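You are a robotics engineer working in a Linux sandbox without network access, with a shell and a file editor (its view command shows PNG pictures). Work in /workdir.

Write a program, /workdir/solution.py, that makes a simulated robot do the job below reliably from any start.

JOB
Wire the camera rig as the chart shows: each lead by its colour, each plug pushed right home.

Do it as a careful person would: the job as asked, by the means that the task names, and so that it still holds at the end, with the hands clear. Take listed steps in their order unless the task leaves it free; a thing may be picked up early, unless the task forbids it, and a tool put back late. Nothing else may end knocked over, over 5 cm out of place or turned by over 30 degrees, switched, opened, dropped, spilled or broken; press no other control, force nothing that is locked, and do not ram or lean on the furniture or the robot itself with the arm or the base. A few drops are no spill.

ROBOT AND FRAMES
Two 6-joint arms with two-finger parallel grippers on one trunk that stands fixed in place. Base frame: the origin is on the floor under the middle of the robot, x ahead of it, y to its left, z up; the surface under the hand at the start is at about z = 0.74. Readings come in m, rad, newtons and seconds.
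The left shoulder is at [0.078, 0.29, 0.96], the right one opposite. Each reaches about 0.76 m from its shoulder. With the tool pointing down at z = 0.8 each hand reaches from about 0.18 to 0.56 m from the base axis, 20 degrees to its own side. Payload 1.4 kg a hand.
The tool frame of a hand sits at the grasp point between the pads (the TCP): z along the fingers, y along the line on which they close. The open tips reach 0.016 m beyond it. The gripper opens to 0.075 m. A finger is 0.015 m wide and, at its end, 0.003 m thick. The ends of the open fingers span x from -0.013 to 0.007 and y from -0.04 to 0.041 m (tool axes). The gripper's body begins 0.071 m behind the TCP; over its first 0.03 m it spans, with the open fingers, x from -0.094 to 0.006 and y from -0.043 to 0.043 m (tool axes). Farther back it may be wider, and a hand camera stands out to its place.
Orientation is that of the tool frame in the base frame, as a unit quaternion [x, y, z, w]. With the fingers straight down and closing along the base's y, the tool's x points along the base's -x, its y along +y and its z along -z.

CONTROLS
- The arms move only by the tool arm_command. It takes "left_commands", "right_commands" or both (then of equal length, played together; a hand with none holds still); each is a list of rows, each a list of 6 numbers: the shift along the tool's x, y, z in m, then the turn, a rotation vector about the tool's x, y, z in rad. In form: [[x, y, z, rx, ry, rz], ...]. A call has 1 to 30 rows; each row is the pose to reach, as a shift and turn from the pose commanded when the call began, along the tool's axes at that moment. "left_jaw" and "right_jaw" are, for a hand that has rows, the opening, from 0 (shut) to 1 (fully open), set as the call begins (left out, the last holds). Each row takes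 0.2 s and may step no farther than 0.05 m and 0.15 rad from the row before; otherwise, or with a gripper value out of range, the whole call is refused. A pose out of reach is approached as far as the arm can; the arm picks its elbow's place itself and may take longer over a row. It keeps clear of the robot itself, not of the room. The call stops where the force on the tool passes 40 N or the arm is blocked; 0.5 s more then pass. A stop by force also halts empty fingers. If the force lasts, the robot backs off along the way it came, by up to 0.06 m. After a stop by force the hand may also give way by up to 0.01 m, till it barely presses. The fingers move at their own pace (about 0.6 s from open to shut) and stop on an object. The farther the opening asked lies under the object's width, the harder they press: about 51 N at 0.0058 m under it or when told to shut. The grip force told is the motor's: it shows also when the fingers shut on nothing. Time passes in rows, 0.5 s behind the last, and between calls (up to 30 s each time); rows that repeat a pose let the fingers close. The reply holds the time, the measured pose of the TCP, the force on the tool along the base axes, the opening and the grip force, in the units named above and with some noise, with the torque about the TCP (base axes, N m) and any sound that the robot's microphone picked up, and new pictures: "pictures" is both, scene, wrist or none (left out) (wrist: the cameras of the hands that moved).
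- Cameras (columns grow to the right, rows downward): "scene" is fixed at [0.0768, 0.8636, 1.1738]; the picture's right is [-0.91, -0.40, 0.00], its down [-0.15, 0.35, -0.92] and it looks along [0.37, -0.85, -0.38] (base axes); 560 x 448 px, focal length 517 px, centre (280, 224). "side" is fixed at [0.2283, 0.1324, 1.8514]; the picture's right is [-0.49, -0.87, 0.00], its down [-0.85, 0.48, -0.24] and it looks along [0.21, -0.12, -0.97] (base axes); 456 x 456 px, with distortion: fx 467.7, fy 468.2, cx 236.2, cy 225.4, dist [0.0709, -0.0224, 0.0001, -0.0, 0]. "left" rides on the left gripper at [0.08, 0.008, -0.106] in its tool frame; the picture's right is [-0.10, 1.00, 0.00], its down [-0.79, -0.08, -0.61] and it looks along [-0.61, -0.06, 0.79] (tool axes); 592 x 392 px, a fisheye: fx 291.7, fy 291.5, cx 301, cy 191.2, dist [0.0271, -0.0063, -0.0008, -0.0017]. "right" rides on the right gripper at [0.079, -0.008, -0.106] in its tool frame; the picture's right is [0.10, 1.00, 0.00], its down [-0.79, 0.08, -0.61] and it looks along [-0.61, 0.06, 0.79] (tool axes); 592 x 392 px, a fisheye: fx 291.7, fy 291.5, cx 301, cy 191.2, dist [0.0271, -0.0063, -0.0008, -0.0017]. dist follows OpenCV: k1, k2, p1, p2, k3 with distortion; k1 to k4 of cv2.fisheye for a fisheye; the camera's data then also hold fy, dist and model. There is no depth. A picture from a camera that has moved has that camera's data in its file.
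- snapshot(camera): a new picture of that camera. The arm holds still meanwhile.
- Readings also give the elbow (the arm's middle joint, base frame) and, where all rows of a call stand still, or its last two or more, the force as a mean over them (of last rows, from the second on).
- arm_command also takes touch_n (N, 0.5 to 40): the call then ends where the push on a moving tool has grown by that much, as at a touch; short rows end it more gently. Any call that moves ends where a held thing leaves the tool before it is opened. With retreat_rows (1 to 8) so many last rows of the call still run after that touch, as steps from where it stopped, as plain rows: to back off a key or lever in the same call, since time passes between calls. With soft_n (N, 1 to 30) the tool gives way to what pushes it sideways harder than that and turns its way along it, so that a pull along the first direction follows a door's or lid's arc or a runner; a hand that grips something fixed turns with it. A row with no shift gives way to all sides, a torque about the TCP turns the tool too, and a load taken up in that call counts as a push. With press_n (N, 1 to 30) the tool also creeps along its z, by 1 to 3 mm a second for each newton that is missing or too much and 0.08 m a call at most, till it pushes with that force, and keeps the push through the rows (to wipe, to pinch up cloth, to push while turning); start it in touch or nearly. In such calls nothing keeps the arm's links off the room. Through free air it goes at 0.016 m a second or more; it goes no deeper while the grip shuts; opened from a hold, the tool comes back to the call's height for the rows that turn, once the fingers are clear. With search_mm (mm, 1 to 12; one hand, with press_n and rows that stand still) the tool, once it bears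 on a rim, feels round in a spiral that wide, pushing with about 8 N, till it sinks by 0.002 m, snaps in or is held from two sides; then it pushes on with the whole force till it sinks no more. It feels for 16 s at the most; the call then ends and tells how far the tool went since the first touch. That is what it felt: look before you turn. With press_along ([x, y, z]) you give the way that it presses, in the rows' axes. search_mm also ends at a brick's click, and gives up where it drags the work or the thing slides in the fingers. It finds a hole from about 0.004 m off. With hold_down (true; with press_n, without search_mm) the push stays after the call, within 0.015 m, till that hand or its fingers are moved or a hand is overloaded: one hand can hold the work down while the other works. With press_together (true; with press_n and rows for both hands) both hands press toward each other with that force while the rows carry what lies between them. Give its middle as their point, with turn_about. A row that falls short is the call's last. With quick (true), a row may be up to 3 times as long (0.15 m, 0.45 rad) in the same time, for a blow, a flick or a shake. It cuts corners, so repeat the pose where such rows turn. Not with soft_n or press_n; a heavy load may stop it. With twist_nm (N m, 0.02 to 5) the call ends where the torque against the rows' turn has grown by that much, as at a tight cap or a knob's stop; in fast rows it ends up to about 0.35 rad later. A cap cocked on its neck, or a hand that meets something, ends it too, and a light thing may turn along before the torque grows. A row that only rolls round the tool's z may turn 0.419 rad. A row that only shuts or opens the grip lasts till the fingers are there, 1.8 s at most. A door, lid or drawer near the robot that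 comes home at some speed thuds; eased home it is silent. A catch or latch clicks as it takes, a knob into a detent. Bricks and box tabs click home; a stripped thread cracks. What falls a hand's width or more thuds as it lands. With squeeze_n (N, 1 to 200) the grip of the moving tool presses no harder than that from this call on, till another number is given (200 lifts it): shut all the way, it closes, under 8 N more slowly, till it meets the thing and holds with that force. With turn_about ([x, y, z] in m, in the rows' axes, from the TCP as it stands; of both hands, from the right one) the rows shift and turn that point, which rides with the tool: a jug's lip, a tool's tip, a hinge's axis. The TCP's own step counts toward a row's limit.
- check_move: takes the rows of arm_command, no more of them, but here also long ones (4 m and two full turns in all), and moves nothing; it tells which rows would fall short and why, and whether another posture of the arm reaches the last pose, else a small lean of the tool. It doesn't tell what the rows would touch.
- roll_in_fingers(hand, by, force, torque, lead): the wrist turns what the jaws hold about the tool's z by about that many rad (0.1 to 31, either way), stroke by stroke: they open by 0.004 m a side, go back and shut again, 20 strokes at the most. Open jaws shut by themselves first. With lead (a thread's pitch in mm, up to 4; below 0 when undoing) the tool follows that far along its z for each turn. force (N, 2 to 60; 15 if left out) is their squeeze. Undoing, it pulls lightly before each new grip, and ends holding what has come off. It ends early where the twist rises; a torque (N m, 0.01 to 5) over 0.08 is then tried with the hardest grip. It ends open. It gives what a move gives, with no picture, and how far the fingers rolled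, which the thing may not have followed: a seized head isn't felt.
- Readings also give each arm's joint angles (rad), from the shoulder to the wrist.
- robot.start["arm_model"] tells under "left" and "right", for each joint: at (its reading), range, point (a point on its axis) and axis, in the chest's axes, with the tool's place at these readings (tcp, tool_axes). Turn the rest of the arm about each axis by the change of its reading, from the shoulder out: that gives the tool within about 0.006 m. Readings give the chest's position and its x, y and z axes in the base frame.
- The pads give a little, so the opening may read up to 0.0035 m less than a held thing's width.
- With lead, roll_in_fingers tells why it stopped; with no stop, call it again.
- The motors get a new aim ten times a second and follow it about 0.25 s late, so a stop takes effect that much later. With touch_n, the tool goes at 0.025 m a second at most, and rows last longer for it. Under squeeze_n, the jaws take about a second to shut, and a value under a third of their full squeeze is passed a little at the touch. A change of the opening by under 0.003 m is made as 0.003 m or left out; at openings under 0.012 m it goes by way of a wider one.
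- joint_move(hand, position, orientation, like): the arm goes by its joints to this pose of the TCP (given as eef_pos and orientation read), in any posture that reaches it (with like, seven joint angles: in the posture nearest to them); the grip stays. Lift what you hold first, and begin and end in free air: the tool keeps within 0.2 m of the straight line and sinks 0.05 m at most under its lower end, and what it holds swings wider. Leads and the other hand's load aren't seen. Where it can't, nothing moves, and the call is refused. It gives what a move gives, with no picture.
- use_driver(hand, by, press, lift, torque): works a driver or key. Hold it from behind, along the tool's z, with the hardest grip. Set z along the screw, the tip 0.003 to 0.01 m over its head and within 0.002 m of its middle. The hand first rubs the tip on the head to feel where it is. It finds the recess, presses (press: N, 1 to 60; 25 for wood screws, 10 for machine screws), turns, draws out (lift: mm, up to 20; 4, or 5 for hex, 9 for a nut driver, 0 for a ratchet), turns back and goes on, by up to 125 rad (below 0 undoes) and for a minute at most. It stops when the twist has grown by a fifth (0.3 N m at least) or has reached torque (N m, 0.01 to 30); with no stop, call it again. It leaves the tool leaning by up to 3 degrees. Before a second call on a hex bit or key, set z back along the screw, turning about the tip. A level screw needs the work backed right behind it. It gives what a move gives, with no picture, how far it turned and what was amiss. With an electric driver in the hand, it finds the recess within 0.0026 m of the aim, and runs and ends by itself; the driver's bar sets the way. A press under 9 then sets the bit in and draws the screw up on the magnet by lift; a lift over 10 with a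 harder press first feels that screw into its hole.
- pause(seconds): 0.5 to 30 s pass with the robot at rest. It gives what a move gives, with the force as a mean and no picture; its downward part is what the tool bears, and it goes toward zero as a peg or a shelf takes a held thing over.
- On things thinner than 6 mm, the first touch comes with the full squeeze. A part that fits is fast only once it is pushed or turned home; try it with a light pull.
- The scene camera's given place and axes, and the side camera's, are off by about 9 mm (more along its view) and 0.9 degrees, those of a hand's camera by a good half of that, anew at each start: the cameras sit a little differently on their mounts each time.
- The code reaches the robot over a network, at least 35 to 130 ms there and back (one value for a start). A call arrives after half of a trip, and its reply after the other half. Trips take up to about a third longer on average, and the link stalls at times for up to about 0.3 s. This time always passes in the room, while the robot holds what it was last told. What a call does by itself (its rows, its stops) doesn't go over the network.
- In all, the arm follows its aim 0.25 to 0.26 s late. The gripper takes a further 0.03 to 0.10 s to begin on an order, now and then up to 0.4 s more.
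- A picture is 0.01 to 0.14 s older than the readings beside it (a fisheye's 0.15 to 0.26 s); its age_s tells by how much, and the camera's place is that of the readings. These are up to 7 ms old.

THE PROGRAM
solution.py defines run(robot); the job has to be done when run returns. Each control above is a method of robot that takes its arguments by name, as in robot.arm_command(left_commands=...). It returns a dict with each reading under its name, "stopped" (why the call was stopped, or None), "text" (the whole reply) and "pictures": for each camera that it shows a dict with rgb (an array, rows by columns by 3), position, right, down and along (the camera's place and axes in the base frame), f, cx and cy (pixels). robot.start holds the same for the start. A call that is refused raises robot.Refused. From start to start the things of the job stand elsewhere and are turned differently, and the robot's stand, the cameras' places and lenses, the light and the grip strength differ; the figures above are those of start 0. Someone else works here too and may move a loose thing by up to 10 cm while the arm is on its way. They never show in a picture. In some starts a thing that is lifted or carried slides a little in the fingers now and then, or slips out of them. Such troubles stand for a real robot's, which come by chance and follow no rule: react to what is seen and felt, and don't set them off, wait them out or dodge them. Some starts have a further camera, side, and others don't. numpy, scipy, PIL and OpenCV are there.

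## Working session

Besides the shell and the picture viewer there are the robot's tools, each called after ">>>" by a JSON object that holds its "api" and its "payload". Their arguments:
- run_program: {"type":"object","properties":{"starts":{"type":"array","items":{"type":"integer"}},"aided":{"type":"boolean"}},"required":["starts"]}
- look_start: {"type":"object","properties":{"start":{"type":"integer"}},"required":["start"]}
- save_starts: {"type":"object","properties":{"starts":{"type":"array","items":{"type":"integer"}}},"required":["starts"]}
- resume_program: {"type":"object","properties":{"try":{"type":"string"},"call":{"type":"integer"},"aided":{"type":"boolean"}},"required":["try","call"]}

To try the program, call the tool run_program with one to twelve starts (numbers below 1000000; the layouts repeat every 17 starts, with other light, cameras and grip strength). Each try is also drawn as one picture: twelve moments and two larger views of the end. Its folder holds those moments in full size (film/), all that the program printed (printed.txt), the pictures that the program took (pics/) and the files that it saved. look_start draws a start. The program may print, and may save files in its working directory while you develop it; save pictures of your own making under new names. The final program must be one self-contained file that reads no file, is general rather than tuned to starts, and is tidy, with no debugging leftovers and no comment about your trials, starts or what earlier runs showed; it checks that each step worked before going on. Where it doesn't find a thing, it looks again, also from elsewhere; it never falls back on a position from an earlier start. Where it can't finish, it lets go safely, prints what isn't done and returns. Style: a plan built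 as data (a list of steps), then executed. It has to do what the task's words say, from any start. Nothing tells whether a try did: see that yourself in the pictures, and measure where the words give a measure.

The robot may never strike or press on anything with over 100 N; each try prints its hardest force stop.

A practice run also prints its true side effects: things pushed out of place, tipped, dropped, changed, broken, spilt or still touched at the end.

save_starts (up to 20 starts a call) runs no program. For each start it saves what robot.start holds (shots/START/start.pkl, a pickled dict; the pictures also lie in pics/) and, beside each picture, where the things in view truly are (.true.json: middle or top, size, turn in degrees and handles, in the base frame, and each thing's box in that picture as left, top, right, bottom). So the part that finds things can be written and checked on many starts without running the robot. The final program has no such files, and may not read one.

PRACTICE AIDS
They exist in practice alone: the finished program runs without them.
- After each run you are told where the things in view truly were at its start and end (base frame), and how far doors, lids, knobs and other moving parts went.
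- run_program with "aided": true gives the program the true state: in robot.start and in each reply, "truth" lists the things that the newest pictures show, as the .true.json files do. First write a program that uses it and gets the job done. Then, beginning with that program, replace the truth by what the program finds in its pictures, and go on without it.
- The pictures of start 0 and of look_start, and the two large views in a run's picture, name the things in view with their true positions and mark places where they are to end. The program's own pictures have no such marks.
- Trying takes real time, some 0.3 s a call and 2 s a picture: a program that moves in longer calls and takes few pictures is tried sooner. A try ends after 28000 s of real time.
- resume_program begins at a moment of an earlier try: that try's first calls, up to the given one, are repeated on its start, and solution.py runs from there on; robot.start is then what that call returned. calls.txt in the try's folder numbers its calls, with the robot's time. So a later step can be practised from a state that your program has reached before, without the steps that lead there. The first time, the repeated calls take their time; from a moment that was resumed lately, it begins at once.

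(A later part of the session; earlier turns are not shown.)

```bash
cd /workdir && cat job.py
```

```text
from lib import *  #dev

# -------------------------------------------------------------- loose plugs

TILT = 27 * DEG
HOLD_AT = 23.5 * MM
ON_TABLE = np.diag([0.004, 0.004, 0.0003, 0.005, 0.005, 0.2]) ** 2
IN_SOCKET = np.diag([0.004, 0.0008, 0.0006, 0.02, 0.05, 0.03]) ** 2


def socket_pose(socket):
    return Pose((0, SOCKETS[socket][1] * MM, 0))


def spread_about(pose, view, sizes):
    """A covariance from sizes along and across the line of sight to pose, and about pose's axes."""
    ray = (pose.p - view.camera.p) / np.linalg.norm(pose.p - view.camera.p)
    along, across, *turns = np.array(sizes) ** 2
    spread = np.zeros((6, 6))
    spread[:3, :3] = across * np.eye(3) + (along - across) * np.outer(ray, ray)
    spread[3:, 3:] = pose.R @ np.diag(turns) @ pose.R.T
    return spread


def slide(pose, view, axis, by):
    """pose, moved along the line of sight till its coordinate axis has changed by so much."""
    ray = pose.p - view.camera.p
    return pose.shifted(*(ray * by / ray[axis]))


def lattice(xs, ys, z):
    return np.array([(x, y, z) for x in xs for y in ys])


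class Grip:
    """A way to take a lead with the fingertips on the table; tool is given in the plug's frame."""

    def __init__(self, shape, spot=Pose((-HOLD_AT, 0, 0)), tilt=TILT, flipped=False, clutter=0.0):
        self.spot, self.tilt, self.flipped, self.clutter = spot, tilt, flipped, clutter
        self.on_body = spot.p[0] > -shape.length
        self.width = shape.width if self.on_body else 6 * MM
        self.jaw = self.width + (7 * MM if clutter > 0.05 and self.on_body else 11 * MM)
        heading = flat_pose(spot.p, spot.yaw + np.pi * flipped)
        tool = heading @ tool_pose((-10 * MM * np.sin(tilt), 0, 0), 0, tilt)
        self.tool = tool.shifted(z=-shape.height / 2 - (tool @ FINGER)[:, 2].min())


class Plug:
    """A loose plug as it was last seen."""

    def __init__(self, colour, shape, pose, score, ground):
        self.colour, self.shape, self.pose, self.score, self.ground = colour, shape, pose, score, ground
        self.middle = pose @ np.array([-shape.length / 2, 0, 0])
        self.trail = ground.trail(colour, shape, pose)
        self.beside = ground.view.free.copy()
        for part in shape.parts:
            hull = cv2.convexHull(ground.view.project(pose @ part).round().astype(np.int32))
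            cv2.fillConvexPoly(self.beside, hull, 0)
            cv2.polylines(self.beside, [hull], True, 0, 4)
        self.grip = Grip(shape, clutter=self.clutter(Pose((-HOLD_AT, 0, 0)), shape.width))
        top = ground.view.paints_at(pose @ lattice(np.arange(-30, -2) * MM, (-0.002, 0.002), shape.height / 2))
        neutral = (COLOURS.index("white"), COLOURS.index("black"), BARE, -1)
        self.covered = float((~np.isin(top, (COLOURS.index(colour), *neutral))).mean())

    def clutter(self, spot, width):
        """The share of the room for the fingers at spot that is taken by other things."""
        gaps = width / 2 + np.arange(1.5, 9) * MM
        room = self.pose @ spot @ lattice(np.arange(-8, 8.1, 1.5) * MM, np.r_[gaps, -gaps], 0)
        room[:, 2] = TABLE_Z + 2.5 * MM
        view = self.ground.view
        shown = sample(self.beside, view.project(room), cv2.INTER_NEAREST) > 0
        return float((shown & (view.paints_at(room) != BARE)).sum() / max(shown.sum(), len(room) / 2))

    def gone_in(self, view):
        """Whether a view shows the bare table where the plug lay."""
        body = self.pose @ lattice(np.arange(-30, -1) * MM, (-0.003, 0, 0.003), 0)
        return (view.paints_at(body) == BARE).mean() > 0.5

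    def grips(self):
        """The ways to take hold of the plug or its cord, in order to move it."""
        spots = [(Pose((-back * MM, 0, 0)), self.shape.width) for back in (10, 17, 24, 29)]
        spots += [(Pose((-43 * MM, 0, 0)), 8 * MM)] + [(self.pose.inv() @ pose, 7 * MM) for pose in self.trail]
        for spot, width in spots:
            clutter = self.clutter(spot, width)
            for tilt, flipped in itertools.product(np.array([-12, 8, 24, 35]) * DEG, (False, True)):
                yield Grip(self.shape, spot, tilt, flipped, clutter)


# ------------------------------------------------------------------- the job

WIRING = {
    "white": ("NETWORK/LAN", "RECORDER/LAN"),
    "red": ("RECORDER/CAM A", "CAMERA A/DATA"),
    "green": ("RECORDER/CAM B", "CAMERA B/DATA"),
    "yellow": ("CAMERA A/SYNC", "TRIGGER/SYNC A"),
    "purple": ("CAMERA B/SYNC", "TRIGGER/SYNC B"),
    "black": ("TRIGGER/POWER", "SUPPLY/TRIGGER"),
    "orange": ("SUPPLY/LAMP", "LAMP/POWER"),
}
CLEAR_Z = 0.04
CARRY_Z = 0.02
# x and z of the tool, its tilt and its opening, for looks at the table
LOOKOUTS = [(-0.17, 0.09, 0, 0.0), (-0.09, 0.04, 15, 0.075), (-0.24, 0.10, -15, 0.0), (-0.12, 0.04, 32, 0.075)]
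# where the nose is aimed, try by try, in mm to the left of and above a socket's middle
AIMS = [(0, 0), (0, 0), (0, 0), (0, 1.2), (0, -1.2), (1.2, 0), (-1.2, 0), (0, 0), (0, 2.2), (0, -2.2), (2.2, 0), (-2.2, 0)]
# newtons, row by row
FEEL = (4, 8, 10, 10)
PUSHES = [(11, 21, 28, 28, 12, 4, 4), (11, 23, 32, 32, 12, 4, 4), (11, 25, 36, 36, 12, 4, 4)]


class Setback(Exception):
    """A step that did not work out."""


class Job:
    """The state of the work. Its steps may give further steps, which are then taken first."""

    def __init__(self, robot):
        self.robot, self.front = robot, Front()
        self.hands = {side: Hand(robot, side, self.front) for side in ("left", "right")}
        self.wiring = {socket: colour for colour, ends in WIRING.items() for socket in ends}
        self.shapes = {colour: Shape(SOCKETS[socket][0]) for socket, colour in self.wiring.items()}
        self.loose, self.seated, self.awkward = [], set(), set()
        self.tries, self.searches, self.checks = dict.fromkeys(self.wiring, 0), dict.fromkeys(WIRING, 0), 0
        self.tried_spots, self.checked = [], False
        self.hand = None

    # ---- moving about

    def use(self, side):
        """Makes the hand of a side the working one, with the other one out of its way."""
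        if self.hand and self.hand.side != side:
            self.park(self.hand.side)
        self.hand = self.hands[side]
        return self.hand

    def go(self, *waypoints, **options):
        view = self.hand.move(*waypoints, **options)
        if self.hand.stopped:
            raise Setback("the arm met something")
        return view

    def look(self, *waypoints, **options):
        return self.settle(self.go(*waypoints, look=True, **options))

    def settle(self, view):
        """Places a view by the rig's lettering, with the known plugs left out."""
        for socket in self.seated:
            view.cover(self.shapes[self.wiring[socket]], socket_pose(socket))
        if self.hand.load:
            view.cover(self.hand.load.shape, self.hand.tool @ self.hand.load.held)
        before = view.camera  #dev
        self.hand.sight(view)
        view.jump = dd(view.camera.minus(before))  #dev
        return view

    def route(self, goal):
        """Waypoints to goal that pass over everything on the table."""
        here = self.hand.tool
        rise = [here.shifted(z=CLEAR_Z - here.p[2])] if here.p[2] < CLEAR_Z - 0.008 else []
        drop = [goal.shifted(z=CLEAR_Z - goal.p[2])] if goal.p[2] < CLEAR_Z - 0.008 else []
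        return rise + drop + [goal]

    def sides_near(self, y):
        """Both sides, first the one that is nearer to a place along the rig."""
        place = self.hands["left"].base.inv() @ np.array([0, y, 0])
        return ("left", "right") if place[1] > 0 else ("right", "left")

    def clearance(self, points):
        """How far points stay from the devices and the seated plugs."""
        boxes = [((0.1, 0, -0.011), (0.1, 0.42, 0.05))]
        for socket in self.seated:
            shape, y = self.shapes[self.wiring[socket]], socket_pose(socket).p[1]
            boxes += [((-0.016, y, -0.001), (0.017, shape.width / 2, shape.height / 2 + 0.001)),
                      ((-0.040, y, -0.002), (0.008, 0.005, 0.006))]
        middles, halves = np.array(boxes).transpose(1, 0, 2)
        gaps = abs(points[:, None] - middles) - halves
        return (np.linalg.norm(gaps.clip(0), axis=2) + gaps.max(2).clip(None, 0)).min()

    def allows(self, side, plug, grip):
        """Whether a hand can take a grip without touching the devices or the seated plugs."""
        tool = plug.pose @ grip.tool
        return (abs(tool.yaw) < 110 * DEG and self.clearance(tool @ gripper_points(grip.jaw)) > 0.0025
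                and self.hands[side].reaches(tool))

    # ---- keeping track of the plugs

    def missing(self, colour):
        """How many plugs of a colour are still to be plugged in."""
        return sum(self.wiring[socket] == colour for socket in self.wiring.keys() - self.seated)

    def lying(self, colour):
        return [plug for plug in self.loose if plug.colour == colour]

    def note(self, view):
        """Brings the list of loose plugs up to date from a view; gives those that it shows."""
        ground, fresh = Ground(view), []
        for colour, shape in self.shapes.items():
            lenient = self.searches[colour] > 1
            for score, pose in ground.plugs(colour, shape) if self.missing(colour) else ():
                pose, _, agreeing = shape.fit(view, colour, pose, ON_TABLE, reaches=(3, 2, 1.5), nose=False)
                plug = Plug(colour, shape, flat_pose(pose.p, pose.yaw), score, ground)
                plain = ground.shows(shape, pose) and score > 0.55 and agreeing > 0.4
                if (plain and (len(plug.trail) > 1 or score > 0.7)) or (lenient and len(plug.trail) > 3):
                    fresh.append(plug)
        older = [plug for plug in self.loose if not plug.gone_in(view)]
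        self.loose = []
        for plug in sorted(fresh, key=lambda plug: -plug.score) + older:
            apart = all(np.linalg.norm(plug.middle - other.middle) > 0.011 for other in self.loose)
            if apart and len(self.lying(plug.colour)) < self.missing(plug.colour):
                self.loose.append(plug)
        D.keep('note', view, [(p.shape, p.pose) for p in self.loose], f"{view.patches} {view.jump}", ' '.join(f"{p.colour[:2]}({p.pose.p[0]*1e3:.0f},{p.pose.p[1]*1e3:.0f},{p.pose.yaw/DEG:.0f} s{p.score:.2f} c{p.grip.clutter:.2f} v{p.covered:.2f} t{len(p.trail)})" for p in fresh))  #dev
        return [plug for plug in fresh if plug in self.loose]

    def plug_in(self, view, socket):
        """The pose of the plug that is seen in a socket, or None."""
        colour, hole = self.wiring[socket], socket_pose(socket)
        shape = self.shapes[colour]
        fits = [shape.fit(view, colour, hole.shifted(-out), IN_SOCKET, reaches=(4, 3, 2, 1.5), nose=False)
                for out in (0, 0.006)]
        pose, _, agreeing = max(fits, key=lambda fit: fit[2] + 4 * fit[0].p[0].clip(None, 0))
        body = view.paints_at(pose @ lattice(np.arange(-29, -3) * MM, (-0.003, 0, 0.003), 0.003))
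        boot = view.paints_at(pose @ lattice(np.arange(-48, -40) * MM, (-0.001, 0, 0.001), 0))
        share = (boot != BARE).mean() if colour == "white" else (body == COLOURS.index(colour)).mean()
        D.keep('seat', view, [(shape, pose)], socket, view.patches, pp(hole.inv() @ pose), round(agreeing, 2), round(share, 2), np.array([f[0].p[0] * 1e3 for f in fits]))  #dev
        return pose if share > 0.5 and agreeing > (0.5 if colour == "white" else 0.3) else None

    # ---- choosing what to do

    def fitter(self, plug, socket):
        """The side that can take a plug as it lies and put it into socket, or None."""
        hole = socket_pose(socket)
        for side in self.sides_near((2 * hole.p[1] + plug.middle[1]) / 3):
            if self.allows(side, plug, plug.grip) and self.hands[side].reaches(hole @ plug.grip.tool, 0.025):
                return side

    def cost(self, plug, socket):
        """How unpromising it is to put plug into socket next."""
        y, half_done = socket_pose(socket).p[1], self.missing(plug.colour) == 1
        cost = 4 * plug.grip.clutter + 8 * plug.covered + 0.6 * self.tries[socket] - 0.5 * half_done
        cost += 2 * abs(plug.middle[1] - y) - 3 * plug.middle[0] * (not half_done)
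        for other in self.loose:
            x, aside = -other.middle[0], other.middle[1] - y
            if other is not plug:
                cost += np.interp(x, (0.06, 0.12, 0.22), (2.0, 1.0, 0.3)) * np.exp(-(aside / (0.02 + 0.1 * x)) ** 2)
        for other, end in itertools.product(self.lying(plug.colour), WIRING[plug.colour]):
            cost += 1.2 * ((plug.middle[1] - other.middle[1]) * (y - socket_pose(end).p[1]) < 0)
        return cost

    def tow_grip(self, plug):
        """The best side and grip for moving a plug to a handier place."""
        def cost(grip):
            spot, heading = plug.pose @ grip.spot.p, (plug.pose @ grip.tool).yaw
            tried = sum(np.linalg.norm(spot - other) < 0.01 for other in self.tried_spots)
            return (4 * grip.clutter + 8 * abs(grip.spot.p[0] + HOLD_AT) + 0.3 * (not grip.on_body) + 0.5 * tried
                    + 0.4 * abs(grip.tilt - 20 * DEG) + 0.15 * heading ** 2)

        for grip in sorted(plug.grips(), key=cost):
            for side in self.sides_near(plug.middle[1]):
                if self.allows(side, plug, grip):
                    return side, grip
        raise Setback("there is no way to take hold of the plug")

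    def free_place(self, plug, socket, least):
        """A clear place for the held plug, at least so far from where it lay; the pose of the plug there."""
        ground, hand = plug.ground, self.hand
        taken = np.where(ground.seen, ~np.isin(ground.paint, (BARE, COLOURS.index(plug.colour))), 0.2).astype(np.float32)
        lines = [other.pose @ np.array([[0, 0, 0], [-0.05, 0, 0]]) for other in self.loose]
        lines += [socket_pose(end) @ np.array([[0, 0, 0], [-0.11, 0, 0]]) for end in self.seated]
        for line in lines:
            cv2.line(taken, *map(tuple, ground.cells(line).round().astype(int)), 1.0, 12)
        crowd = cv2.blur(taken, (61, 37))
        places = lattice(np.arange(-0.15, -0.064, 0.005), plug.middle[1] + np.arange(-0.2, 0.2, 0.005), 0)
        shifts = places[:, :2] - plug.pose.p[:2]
        costs = 6 * sample(crowd, ground.cells(places - [0.02, 0, 0]), cv2.INTER_NEAREST)
        costs += 6 * np.linalg.norm(shifts, axis=1) + 1.5 * abs(places[:, 1] - socket_pose(socket).p[1])
        costs += 2 * (np.linalg.norm(shifts, axis=1) < least)
        costs += 0 if plug.taken.on_body else 30 * (abs(shifts[:, 1]) + shifts[:, 0]).clip(0)
        fitter = self.hands[self.sides_near(socket_pose(socket).p[1])[0]]
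        costs += 20 * (-fitter.sign * places[:, 1] - 0.05).clip(0)
        for (x, y, _), kept in itertools.product(places[costs.argsort()[:150]], (0, 0.3, 0.6)):
            pose = plug.shape.lying(x, y, kept * plug.pose.yaw)
            tool = pose @ plug.taken.tool
            turn = abs(tool.yaw - (plug.pose @ plug.taken.tool).yaw)
< truncated lines 285-366 >
...elf.route(goal), jaw=0.06)
            shifts = {other: np.linalg.norm(other.middle - plug.middle)
                      for other in self.note(view) if other.colour == plug.colour}
            nearest = min(shifts, key=shifts.get, default=None)
            unseen = plug in self.loose
            if unseen:
                self.loose.remove(plug)
            if nearest and shifts[nearest] < 0.025:
                return nearest
            plug = Plug(plug.colour, plug.shape, plug.pose, 0.0, Ground(view))
            if unseen and len(plug.trail) > 3:
                self.loose.append(plug)
                self.awkward.add(plug.colour)
                return plug
            if not nearest:
                break
            plug = nearest
        raise Setback("the plug is not where it was")

    def approach(self, plug, socket):
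        """Plans the work on one plug: into its socket if it lies handy, else first to a better place."""
        y = socket_pose(socket).p[1]
        self.tries[socket] += 1
        self.checked = False
        D.say('=====', plug.colour, socket, pp(plug.pose), 'try', self.tries[socket])  #dev
        for other in self.loose:
            if other is not plug and other.pose.p[0] > -0.045 and abs(other.middle[1] - y) < 0.025 and self.tries[socket] < 3:
                return self.tow(self.inspect(other, self.sides_near(y)[0]), WIRING[other.colour][0])
        plug = self.inspect(plug, self.fitter(plug, socket) or self.sides_near(plug.middle[1])[0])
        side = self.fitter(plug, socket)
        untidy = (plug.grip.clutter > 0.3 or plug.covered > 0.1) and self.tries[socket] % 3 != 0
        if not side or untidy or plug.colour in self.awkward:
            return self.tow(plug, socket)
        return [("pick", plug, plug.grip, side, socket), ("carry", socket), ("insert", socket), ("release",),
                ("confirm", socket)]

    def tow(self, plug, socket):
        self.awkward.discard(plug.colour)
        side, grip = self.tow_grip(plug)
        self.tried_spots.append(plug.pose @ grip.spot.p)
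        D.say('tow', plug.colour, side, pp(grip.spot), round(grip.tilt / DEG), grip.flipped, round(grip.clutter, 2))  #dev
        return [("pick", plug, grip, side, socket), ("put_down", 0.03), ("release",), ("look_back", plug)]

    def pick(self, plug, grip, side, socket):
        """Lowers the fingers round a plug or its cord till they touch the table, and shuts them."""
        hand, shape, pose, exact = self.use(side), plug.shape, plug.pose, grip is plug.grip
        room, lead = (grip.jaw - grip.width) / 2, np.zeros(3)

        def sight(view, pose, depth):
            spread = spread_about(pose, view, (depth, 0.004, 0.01, 0.01, 0.1))
            seen, _, agreeing = shape.fit(view, plug.colour, pose, spread, nose=False)
            D.keep('pick', view, [(shape, seen)], view.patches, view.jump, 'plug', pp(seen), round(agreeing, 2), 'off', dd(hand.tool.minus(seen @ grip.tool)), hand.force)  #dev
            if agreeing < 0.4 and exact:
                raise Setback("the plug is not under the hand")
            pose = flat_pose(seen.p, seen.yaw) if agreeing > 0.4 and grip.on_body else pose
            miss = hand.tool.minus(pose @ grip.tool)
            return pose, (pose @ grip.spot).R.T @ miss[:3], miss[5]

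        for _ in range(4):
            view = self.look(*self.route(pose @ grip.tool.shifted(z=0.022)), jaw=grip.jaw)
            pose, miss, turn = sight(view, pose, 0.004)
            if abs(miss[1]) < 0.004 and abs(miss[0]) < 0.01 and abs(turn) < 5 * DEG:
                break
        for attempt in range(4):
            goal = (pose @ grip.tool).shifted(*lead)
            view = self.settle(hand.move(goal.shifted(z=0.012), goal.shifted(z=-0.004), slow=1, press=np.zeros(6), look=True))
            lead = lead - 0.6 * np.clip(hand.tool.p - (pose @ grip.tool).p, -0.006, 0.006) * (1, 1, 0)
            pose, miss, turn = sight(view, pose, 0.004)
            if miss[2] > 0.009 and hand.force[2] > 5 and (attempt or abs(miss[1]) < room):
                break
            if miss[2] < 0.003:
                pose, miss, turn = sight(view, slide(pose, view, 2, miss[2]), 0.0002)
            if miss[2] < (0.003 if exact else 0.006) and abs(miss[1]) < room and -0.005 < miss[0] < 0.003 and abs(turn) < 6 * DEG:
                break
            lead[2] -= 0.002 * (miss[2] > 0.003 and hand.force[2] < 4)
        if miss[2] > (0.003 if exact else 0.007) or abs(miss[1]) > room + 0.002 or abs(miss[0]) > 0.006:
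            self.awkward.add(plug.colour)
            raise Setback("the fingers do not get down beside the plug")
        view = self.settle(hand.send([hand.aim] * 6, jaw=0.0, look=True))
        if exact:
            pose, _, _ = sight(view, slide(pose, view, 2, hand.tool.minus(pose @ grip.tool)[2]), 0.0002)
        D.say('width', hand.width, hand.reply[hand.side + '_grasp_force'])  #dev
        if not -0.005 < hand.width - grip.width < (0.0005 if exact else 0.004):
            self.awkward.add(plug.colour)
            raise Setback("the grip is not on the plug alone")
        plug.held, plug.taken, plug.socket, hand.load = hand.tool.inv() @ pose, grip, socket, plug
        self.loose.remove(plug)

    def way_out(self):
        """Waypoints that draw the held plug clear of the rig and raise it for carrying."""
        here, plug = self.hand.tool, self.hand.load
        outline = here @ plug.held @ np.vstack(plug.shape.parts)
        back, low = -0.056 - outline[:, 0].max(), outline[:, 2].mean() < -0.02
        overhead = any(self.clearance(outline * (1, 1, 0) + (0, 0, z)) < 0.008 for z in (-0.004, 0.004))
        ways = [here.shifted(min(back, 0), 0, 0.004 * low)] if overhead else []
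        if plug.taken.on_body:
            ways.append(here.shifted(min(back, 0), 0, CARRY_Z - (here @ plug.held).p[2]))
        return ways

    def carry(self, socket):
        """Brings the held plug before its socket."""
        plug, hole = self.hand.load, socket_pose(socket)
        poses = [hole.shifted(x - plug.shape.nose, 0, z) @ plug.held.inv()
                 for x, z in ((-0.045, CARRY_Z), (-0.018, 0.012), (-0.016, 0), (-0.009, -0.002))]
        self.check_grip(self.look(*self.way_out(), *poses, slow=1))

    def check_grip(self, view):
        """Measures anew how the plug sits in the fingers."""
        hand, plug = self.hand, self.hand.load
        if hand.width < plug.shape.width - 0.005:
            hand.load = None
            raise Setback("the plug slipped out")
        expected = hand.tool @ plug.held
        spread = spread_about(expected, view, (0.0002, 0.003, 0.01, 0.06, 0.02))
        fits = [plug.shape.fit(view, plug.colour, expected, spread, reaches=reaches, nose=False)
                for reaches in ((3, 2, 1.5, 1.5), (12, 8, 5, 3, 2, 1.5, 1.5))]
        pose, _, agreeing = fits[int(fits[1][2] > fits[0][2] + 0.04)]
        D.keep('grip', view, [(plug.shape, pose)], view.patches, view.jump, 'change', dd(pose.minus(expected)), [round(f[2], 2) for f in fits], hand.width, 'plug', pp(pose), D.truth(hand, plug.colour))  #dev
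        plug.held = hand.tool.inv() @ pose
        off = (plug.held @ plug.grip.tool).minus(Pose())
        if agreeing < 0.35 or np.linalg.norm(off[:3]) > 0.011 or np.linalg.norm(off[3:]) > 10 * DEG:
            raise Setback("the plug has shifted in the fingers")

    def nose_offset(self, socket):
        plug = self.hand.load
        return self.hand.tool @ plug.held @ np.array([plug.shape.nose, 0, 0]) - socket_pose(socket).p

    def push(self, socket, forces):
        """Presses the held plug along its socket with one force after another; tells whether it snapped home."""
        hand = self.hand
        newton, rest = hand.lead_for(np.array([1.0, 0, 0]), socket_pose(socket).p), hand.q - hand.sag
        hand.heard("snap", "click")
        view = self.settle(hand.send([rest + force * newton for force in forces], quick=True, look=True))
        D.keep('push', view, [(hand.load.shape, hand.tool @ hand.load.held)], max(forces), view.patches, view.jump, 'nose', self.nose_offset(socket) * 1e3, pp(hand.tool @ hand.load.held)[3:], hand.force, D.truth(hand, hand.load.colour), hand.sounds, hand.stopped)  #dev
        snapped = hand.heard("snap", "click")
        return snapped and not (hand.stopped and "pop" in str(hand.reply.get("heard")))

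    def ease(self):
        """Takes the strain off the arm."""
        hand = self.hand
        rest = hand.motors - hand.sag
        hand.send([hand.aim + (rest - hand.aim) * share for share in (0.5, 0.9, 0.9)])

    def insert(self, socket):
        """Sets the nose on the socket, feels whether it enters, and pushes it home."""
        hand, plug, hole, lead = self.hand, self.hand.load, socket_pose(socket), np.zeros(2)

        def tool_for(depth, aside):
            return hole.shifted(depth - plug.shape.nose, *aside) @ plug.held.inv()

        for aim in MM * np.array(AIMS):
            depth, *aside = self.nose_offset(socket)
            back = [tool_for(-0.004, aside)] if depth > -0.003 else []
            view = self.settle(hand.move(*back, tool_for(-0.006, aim + lead), tool_for(0.001, aim + lead), slow=3,
                                         press=hand.lead_for(np.array([2.0, 0, 0]), hole.p), look=True))
            self.check_grip(view)
            raw = self.nose_offset(socket)  #dev
            plug.held = hand.tool.inv() @ slide(hand.tool @ plug.held, view, 0, -self.nose_offset(socket)[0])
            miss = self.nose_offset(socket)[1:] - aim
            D.say('peck aim', aim * 1e3, 'raw', raw * 1e3, 'nose', self.nose_offset(socket) * 1e3, hand.force)  #dev
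            lead -= 0.4 * np.clip(miss, -0.002, 0.002)
            if abs(miss).max() > 0.0018:
                continue
            if self.push(socket, FEEL):
                return
            for forces, least in zip(PUSHES, (0.0007, 0.002, 0.003)):
                if self.nose_offset(socket)[0] < least:
                    break
                if self.push(socket, forces):
                    return
            self.ease()
        raise Setback("the plug does not go in")

    def release(self):
        """Opens the fingers without strain and lifts them clear."""
        hand, plug = self.hand, self.hand.load
        self.ease()
        hand.load = None
        hand.send([hand.motors - hand.sag] * 3, jaw=plug.taken.width + 0.012)
        hand.move(hand.tool.shifted(-0.004, 0, 0.02), hand.tool.shifted(-0.01, 0, CLEAR_Z - hand.tool.p[2]), hold=0)

    def put_down(self, least):
        """Lays the held plug on a clear part of the table."""
        hand, plug = self.hand, self.hand.load
        place = self.free_place(plug, plug.socket, least)
        D.say('put down', pp(place))  #dev
        goal = place @ plug.taken.tool
        over = goal.shifted(z=CARRY_Z - place.p[2] if plug.taken.on_body else 0.004)
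        hand.move(*self.way_out(), over, goal.shifted(z=0.008), goal, slow=1, press=np.zeros(6))
        plug.pose, plug.middle = place, place @ np.array([-plug.shape.length / 2, 0, 0])
        self.loose.append(plug)

    def look_back(self, plug):
        self.inspect(plug, self.hand.side)

    def confirm(self, socket):
        """Looks whether the plug has stayed in its socket."""
        self.seated.add(socket)
        view = self.look(tool_pose((-0.055, socket_pose(socket).p[1], 0.05), 0, 22 * DEG), jaw=0.06)
        if not self.plug_in(view, socket):
            return [("check", [socket])]
        self.note(view)

    def check_all(self):
        self.checks, self.checked = self.checks + 1, True
        sockets = list(SOCKETS)[::1 if self.hand and self.hand.side == "left" else -1]
        return [("check", sockets[a:b]) for a, b in ((0, 3), (3, 7), (7, 11), (11, 14))]

    def check(self, sockets):
        """Looks at some neighbouring sockets from above, and again at any whose plug does not seem home."""
        ys = {socket: socket_pose(socket).p[1] for socket in sockets}
        found = {}
        for shift in (None, -0.03, 0.04):
            doubtful = [socket for socket in sockets if not found.get(socket) or found[socket].p[0] < -0.003]
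            doubtful = [socket for socket in doubtful if shift is None or socket in self.seated or found[socket]]
            if not doubtful:
                break
            y = np.mean([ys[socket] for socket in doubtful]) + (shift or 0)
            self.use(self.sides_near(np.mean(list(ys.values())))[0])
            view = self.look(*self.route(tool_pose((-0.015, y, 0.078), 0, 20 * DEG)), jaw=0.0)
            for socket in doubtful:
                found[socket] = self.plug_in(view, socket) or found.get(socket)
        self.seated = (self.seated - set(sockets)) | {socket for socket in sockets if found[socket]}
        return [step for socket in sockets if found[socket] and found[socket].p[0] < -0.003
                for step in (("press_home", socket, found[socket]), ("release",))]

    def press_home(self, socket, pose):
        """Takes hold of a plug that stands out of its socket and pushes it in."""
        D.say('===== press home', socket, pp(pose))  #dev
        hand, colour = self.use(self.sides_near(pose.p[1])[0]), self.wiring[socket]
        grip, self.checked = Grip(self.shapes[colour]), False
        goal = flat_pose(pose.p) @ grip.tool
        self.look(*self.route(goal.shifted(z=0.02)), jaw=grip.jaw)
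        view = self.look(goal, slow=1)
        hand.send([hand.aim] * 6, jaw=0.0)
        plug = Plug(colour, self.shapes[colour], pose, 1.0, Ground(view))
        plug.held, plug.taken, plug.socket, hand.load = hand.tool.inv() @ flat_pose(pose.p), grip, socket, plug
        any(self.push(socket, forces) for forces in (FEEL, *PUSHES[:2]))

    def recover(self):
        """Lets go of whatever is held, on the table, and lifts the hand."""
        hand = self.hand
        if hand and hand.load:
            self.ease()
            self.put_down(0.0)
            self.release()
        elif hand:
            hand.send([hand.motors - hand.sag] * 3, jaw=min(hand.width + 0.01, 0.075))
            hand.move(hand.tool.shifted(z=max(0, CLEAR_Z - hand.tool.p[2])), hold=0)


def run(robot):
    job = Job(robot)
    plan = [("park", "left"),
            ("calibrate", "right"), ("survey", "right"),
            ("calibrate", "left"), ("survey", "left"),
            ("wire",)]
    while plan:
        action, *arguments = plan.pop(0)
        try:
            plan[:0] = getattr(job, action)(*arguments) or []
        except (Setback, robot.Refused) as setback:
            print(f"{action}: {setback}")
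            job.recover()
            plan = [] if action == "calibrate" else plan if action == "survey" else [("wire",)]
    for side in sorted(job.hands, key=lambda side: job.hands[side] is not job.hand):
        job.park(side)
    undone = [socket for socket in job.wiring if socket not in job.seated]
    print("Not plugged in: " + ", ".join(undone) if undone else "All plugs are in.")
```

```bash
cd /workdir && cat dev.py build.py exp1.py rp.py collect.py ds.py
```

```text
"""Development helpers: recorder, replay, debug views."""
import pickle, glob, os, sys, time, json
import numpy as np, cv2
from scipy.spatial.transform import Rotation
np.set_printoptions(suppress=True,linewidth=250,precision=1,floatmode='fixed')
def pp(P): return np.r_[P.p*1000,np.degrees(Rotation.from_matrix(P.R).as_rotvec())]
def dd(d): return np.r_[d[:3]*1000,np.degrees(d[3:])]
def notes(r): return [l for l in r['text'].split('\n') if not l.startswith(('left_','right_','chest','t:','left joints','right joints'))]
def pack(r):
    r=dict(r); r['pictures']={k:{**p,'rgb':cv2.imencode('.png',p['rgb'],[cv2.IMWRITE_PNG_COMPRESSION,1])[1]} for k,p in r.get('pictures',{}).items()}
    return r
def unpack(r):
    r=dict(r); r['pictures']={k:{**p,'rgb':cv2.imdecode(p['rgb'],1)} for k,p in r['pictures'].items()}
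    return r
def rundir(n):
    a,_,b=str(n).partition('.')
    return glob.glob(f'/workdir/runs/{int(a):03d}_'+(f'start{b}' if b else '*'))[0]
def load(n):
    f=open(rundir(n)+'/log.pkl','rb'); first=pickle.load(f)
    if isinstance(first,tuple): return first
    log=[]
    try:
        while True: log.append(pickle.load(f))
    except (EOFError,pickle.UnpicklingError): return first,log
class Rec:
    """Records calls; replays the first n calls of an earlier run before it goes live."""
    def __init__(s,robot,run=None,n=0):
        s.r=robot; s.log=[]; s.old=[]; s.t=0
        s.Refused=robot.Refused if robot else RuntimeError
        if run is None: s.start=robot.start
        else:
            st,log=load(run); s.start=unpack(st); s.old=log[:n]
        s.f=open('log.pkl','wb') if robot else None
        s.put(pack(s.start))
    def put(s,x):
        if s.f: pickle.dump(x,s.f); s.f.flush()
    def __getattr__(s,n):
        def g(**k):
            i=len(s.log)
            if i<len(s.old):
                m,k0,r=s.old[i]; assert m==n,(i,m,n); s.put(s.old[i]); s.old[i]=None; r=unpack(r)
            else:
                if s.r is None: raise EOFError
                r=getattr(s.r,n)(**k); s.put((n,k,pack(r)))
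            s.log.append(n)
            s.t=r.get('t',s.t); s.last=r
            if r.get('stopped') or r.get('heard') or 'short' in r['text']: print(f'   [{len(s.log)}] !!',n,[l for l in notes(r) if 'so far' not in l])
            return r
        return g
    def save(s): pass
class D:
    robot=None; views=[]; store=False
    @classmethod
    def say(c,*a): print(f'[{len(c.robot.log)}]',*a)
    @classmethod
    def keep(c,tag,view,plugs,*a):
        c.say(tag,*a)
        if c.store and c.store(len(c.robot.log),tag): c.views.append((len(c.robot.log),tag,view,list(plugs)))
    @classmethod
    def truth(c,hand,colour):
        return [(t['centre'],t.get('yaw'),t.get('tilt')) for t in hand.reply.get('truth',[]) if t['name']==colour+' plug' and t['centre'][2]>.76]
def show(view,plugs=(),scale=2,crop=None,front=None,mask=False,rot=True):
    im=np.clip(view.rgb*1.25,0,255).astype(np.uint8)
    if mask: im[view.open==0]//=2
    im=cv2.resize(im,None,fx=scale,fy=scale,interpolation=cv2.INTER_CUBIC)
    def dots(uv,c,r=0):
        for u in (uv+.5)*scale-.5:
            if np.isfinite(u).all() and abs(u).max()<1e4: cv2.circle(im,(round(u[0]),round(u[1])),r,c,-1)
    for shape,pose in plugs:
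        if (view.camera.inv()@pose.p)[2]>.02: dots(view.project(shape.outline(view,pose)[1]),(0,255,255))
    if front is not None: dots(view.project(front.points),(255,0,0),1)
    if crop is not None:
        x0,y0,x1,y1=[int(c*scale) for c in crop]; im=im[max(y0,0):y1,max(x0,0):x1]
    return np.ascontiguousarray(np.rot90(im,2)) if rot else im
def harness(run,robot,old=None,n=0):
    D.robot=Rec(robot,old,n)
    try: run(D.robot)
    finally:
        if robot is not None: D.robot.save()
"""python build.py [dev [RUN N] | final] -> solution.py"""
import sys
def source(dev):
    job=open('/workdir/job.py').read().split('\n')[1:]
    lines=open('/workdir/lib.py').read().rstrip('\n').split('\n')+['']+job
    if dev: return '\n'.join(lines)
    return '\n'.join(l for l in lines if not l.endswith('#dev'))
if __name__=='__main__':
    if sys.argv[1]=='final': out=source(False)
    else:
        old=f",'{sys.argv[2]}',{int(sys.argv[3])}" if len(sys.argv)>2 else ''
        out=source(True)+f"\nimport sys; sys.path.insert(0,'/workdir')\nfrom dev import D,pp,dd,harness\n_run=run\ndef run(robot): harness(_run,robot{old})\n"
    open('/workdir/solution.py','w').write(out)
import sys; sys.path.insert(0,'/workdir')
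from dev import *
CASES={'18.0':192,'18.2':165,'18.5':397}
def run(robot):
    for r,n in CASES.items():
        t=[l for l in open(rundir(r)+'/calls.txt')]
        st,log=load(r)
        if abs(log[n-1][2]['t']-robot.start['t'])<0.3: break
    del log
    g={'__name__':'x'}; exec(compile(open(rundir(r)+'/solution.py').read(),'sol','exec'),g); globals().update({k:v for k,v in g.items() if k not in('run','__name__')})
    old=Job.insert
    def insert(self,socket):
        if len(D.robot.log)<n: return old(self,socket)
        test(self,socket); raise SystemExit
    Job.insert=insert
    import io,contextlib
    say=D.say.__func__
    D.say=classmethod(lambda c,*a: say(c,*a) if len(c.robot.log)>=n else None)
    try: harness(g['_run'],robot,r,n)
    except SystemExit: pass
def land(h,start,goal,press,before=()):
    a,b=h.joints_for(start),h.joints_for(goal); way=np.where(b>a,1,-1); lead=way*h.drag-h.sag
    swing=a-way*(np.maximum(abs(b-a),0.007)+h.drag)-h.sag
    pre=[h.joints_for(p)-way*h.drag-h.sag for p in before]
    aims=pre+[swing]*2+[a+lead]*2+[a+(b-a)*s+lead for s in (.33,.66,1)]
    aims+=[aims[-1]+press*s for s in(.5,1,1,1)]
    return h.send(aims,look=True)
def lags(h):
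    q=h.q.copy(); out=[]
    for s in (1,-1,1,-1):
        h.send([q+s*np.array([.03,.03,.03,.03,.03,.03])]*4); out.append(h.aim-h.motors)
    out=np.array(out)*1e3; print('mean lag',out.mean(0),'half',(out[::2].mean(0)-out[1::2].mean(0))/2,'sag',h.sag*1e3,'drag',h.drag*1e3); return (out[::2].mean(0)-out[1::2].mean(0))/2e3
def test(job,socket):
    h=job.hand; plug=h.load; hole=socket_pose(socket)
    tf=lambda d,a: hole.shifted(d-plug.shape.nose,*a)@plug.held.inv()
    h.move(tf(-.05,(0,.03)))
    P=h.commanded; t0=h.reply['t']
    rep=h.robot.joint_move(hand=h.side,position=P.p.tolist(),orientation=Rotation.from_matrix(P.R).as_quat().tolist(),like=list(h.reply[h.side+'_joint angles']))
    h.read(rep); print('joint_move',rep['t']-t0,notes(rep),(h.aim-h.motors)*1e3)
    half=lags(h); h.drag=half+h.BACKLASH; h.sag=h.sag*0; h.lag_spread*=0
    h.move(tf(-.02,(0,.0)),tf(-.008,(0,-.007))); h.drag=half+h.BACKLASH; h.sag=h.sag*0
    rng=np.random.default_rng(0)
    for k in range(20):
        aim=np.array([0,-.008])+(rng.uniform(-.002,.002,2) if k>4 else 0)
        view=job.settle(land(h,tf(-.003,aim),tf(.001,aim),h.lead_for(np.array([2.,0,0]),hole.p),[tf(-.004,job.nose_offset(socket)[1:])]))
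        D.say=classmethod(lambda c,*a:None)
        job.check_grip(view); raw=job.nose_offset(socket)
        plug.held=h.tool.inv()@slide(h.tool@plug.held,view,0,-raw[0])
        print(k,'aim',aim*1e3,'raw x',round(raw[0]*1e3,1),'miss',(job.nose_offset(socket)[1:]-aim)*1e3,h.force,view.patches,view.jump,(h.aim-h.motors)*1e3,file=open('out.txt','a'))
"""python rp.py RUN "[calls]" [crop] [scale] [cols]: replays a run with its own code and draws views"""
import sys, io, contextlib
from dev import *
from mont import mont
def replay(run,want,upto=10**6,quiet=True,src=None):
    g={'__name__':'x'}; exec(compile(src or open(rundir(run)+'/solution.py').read(),'sol','exec'),g)
    D.store=want; D.views=[]
    try:
        with contextlib.redirect_stdout(io.StringIO() if quiet else sys.stdout): harness(g['_run'],None,run,upto)
    except EOFError as e:
        tb=e.__traceback__
        while tb:
            if 'job' in tb.tb_frame.f_locals: g['JOB']=tb.tb_frame.f_locals['job']
            tb=tb.tb_next
    return g
if __name__=='__main__':
    idx=eval(sys.argv[2]); crop=eval(sys.argv[3]) if len(sys.argv)>3 else None
    sc=float(sys.argv[4]) if len(sys.argv)>4 else (2.5 if crop else 1)
    g=replay(sys.argv[1],lambda i,t:i in idx,max(idx)); F=g['Front']()
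    V=list({i:(i,t,v,p) for i,t,v,p in D.views}.values())
    mont([show(v,p,sc,crop,front=F) for i,t,v,p in V],int(sys.argv[5]) if len(sys.argv)>5 else 3,'v/a.png',[f'{i} {t}' for i,t,v,p in V])
"""python collect.py RUN.START : replays and stores what was known at each debug view"""
import sys,pickle
import dev
from dev import *
from rp import replay
run=sys.argv[1]; out=[]
P=lambda p:None if p is None else (p.p.copy(),p.R.copy())
def keep(tag,view,plugs,*a):
    f=sys._getframe(1); job=None; plug=None; grip=None; sock=None
    while f:
        L=f.f_locals
        if f.f_code.co_name in('pick',) : plug,grip=L['plug'],L['grip']
        if 'job' in L: job=L['job']
        f=f.f_back
    h=job.hand; pl=h.load or plug
    out.append(dict(i=len(D.robot.log),tag=tag,side=h.side,camera=P(view.camera),tool=P(h.tool),mount=P(h.mount),width=h.width,table=h.table.copy(),
        held=P(h.load.held) if h.load else None,colour=pl.colour if pl else None,pose=P(plugs[0][1]) if plugs else None,
        grip=P((grip or (h.load.taken if h.load else None)).tool) if (grip or h.load) else None,patches=view.patches,socket=getattr(pl,'socket',None),
        truth=h.reply.get('truth'),state=h.state.copy(),base=P(h.base),q=h.q.copy(),force=h.force.copy(),args=[x for x in a if isinstance(x,(str,int,float))],seated=set(job.seated)))
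D.keep=staticmethod(keep)
replay(run,lambda i,t:False)
pickle.dump(out,open(f'data/{run}.pkl','wb')); print(run,len(out))
import pickle,numpy as np,cv2
from dev import *
import lib
from lib import *
from mont import mont
PO=lambda t:None if t is None else Pose(*t)
KIND={'white':'lan','red':'usb','green':'usb','yellow':'jack','purple':'jack','black':'dc','orange':'dc'}
SH={c:Shape(k) for c,k in KIND.items()}
def items(run,pred=lambda d:True):
    meta=[d for d in pickle.load(open(f'/workdir/data/{run}.pkl','rb')) if pred(d)]
    st,log=load(run)
    for d in meta:
        d=dict(d); r=log[d['i']-1][2]; d['pic']=r['pictures'][d['side']]; d['run']=run
        yield d
def mk(d):
    pic={**d['pic'],'rgb':cv2.imdecode(d['pic']['rgb'],1)}
    v=View(pic,PO(d['mount']),d['width'],d['table']); v.camera=PO(d['camera']); return v
```

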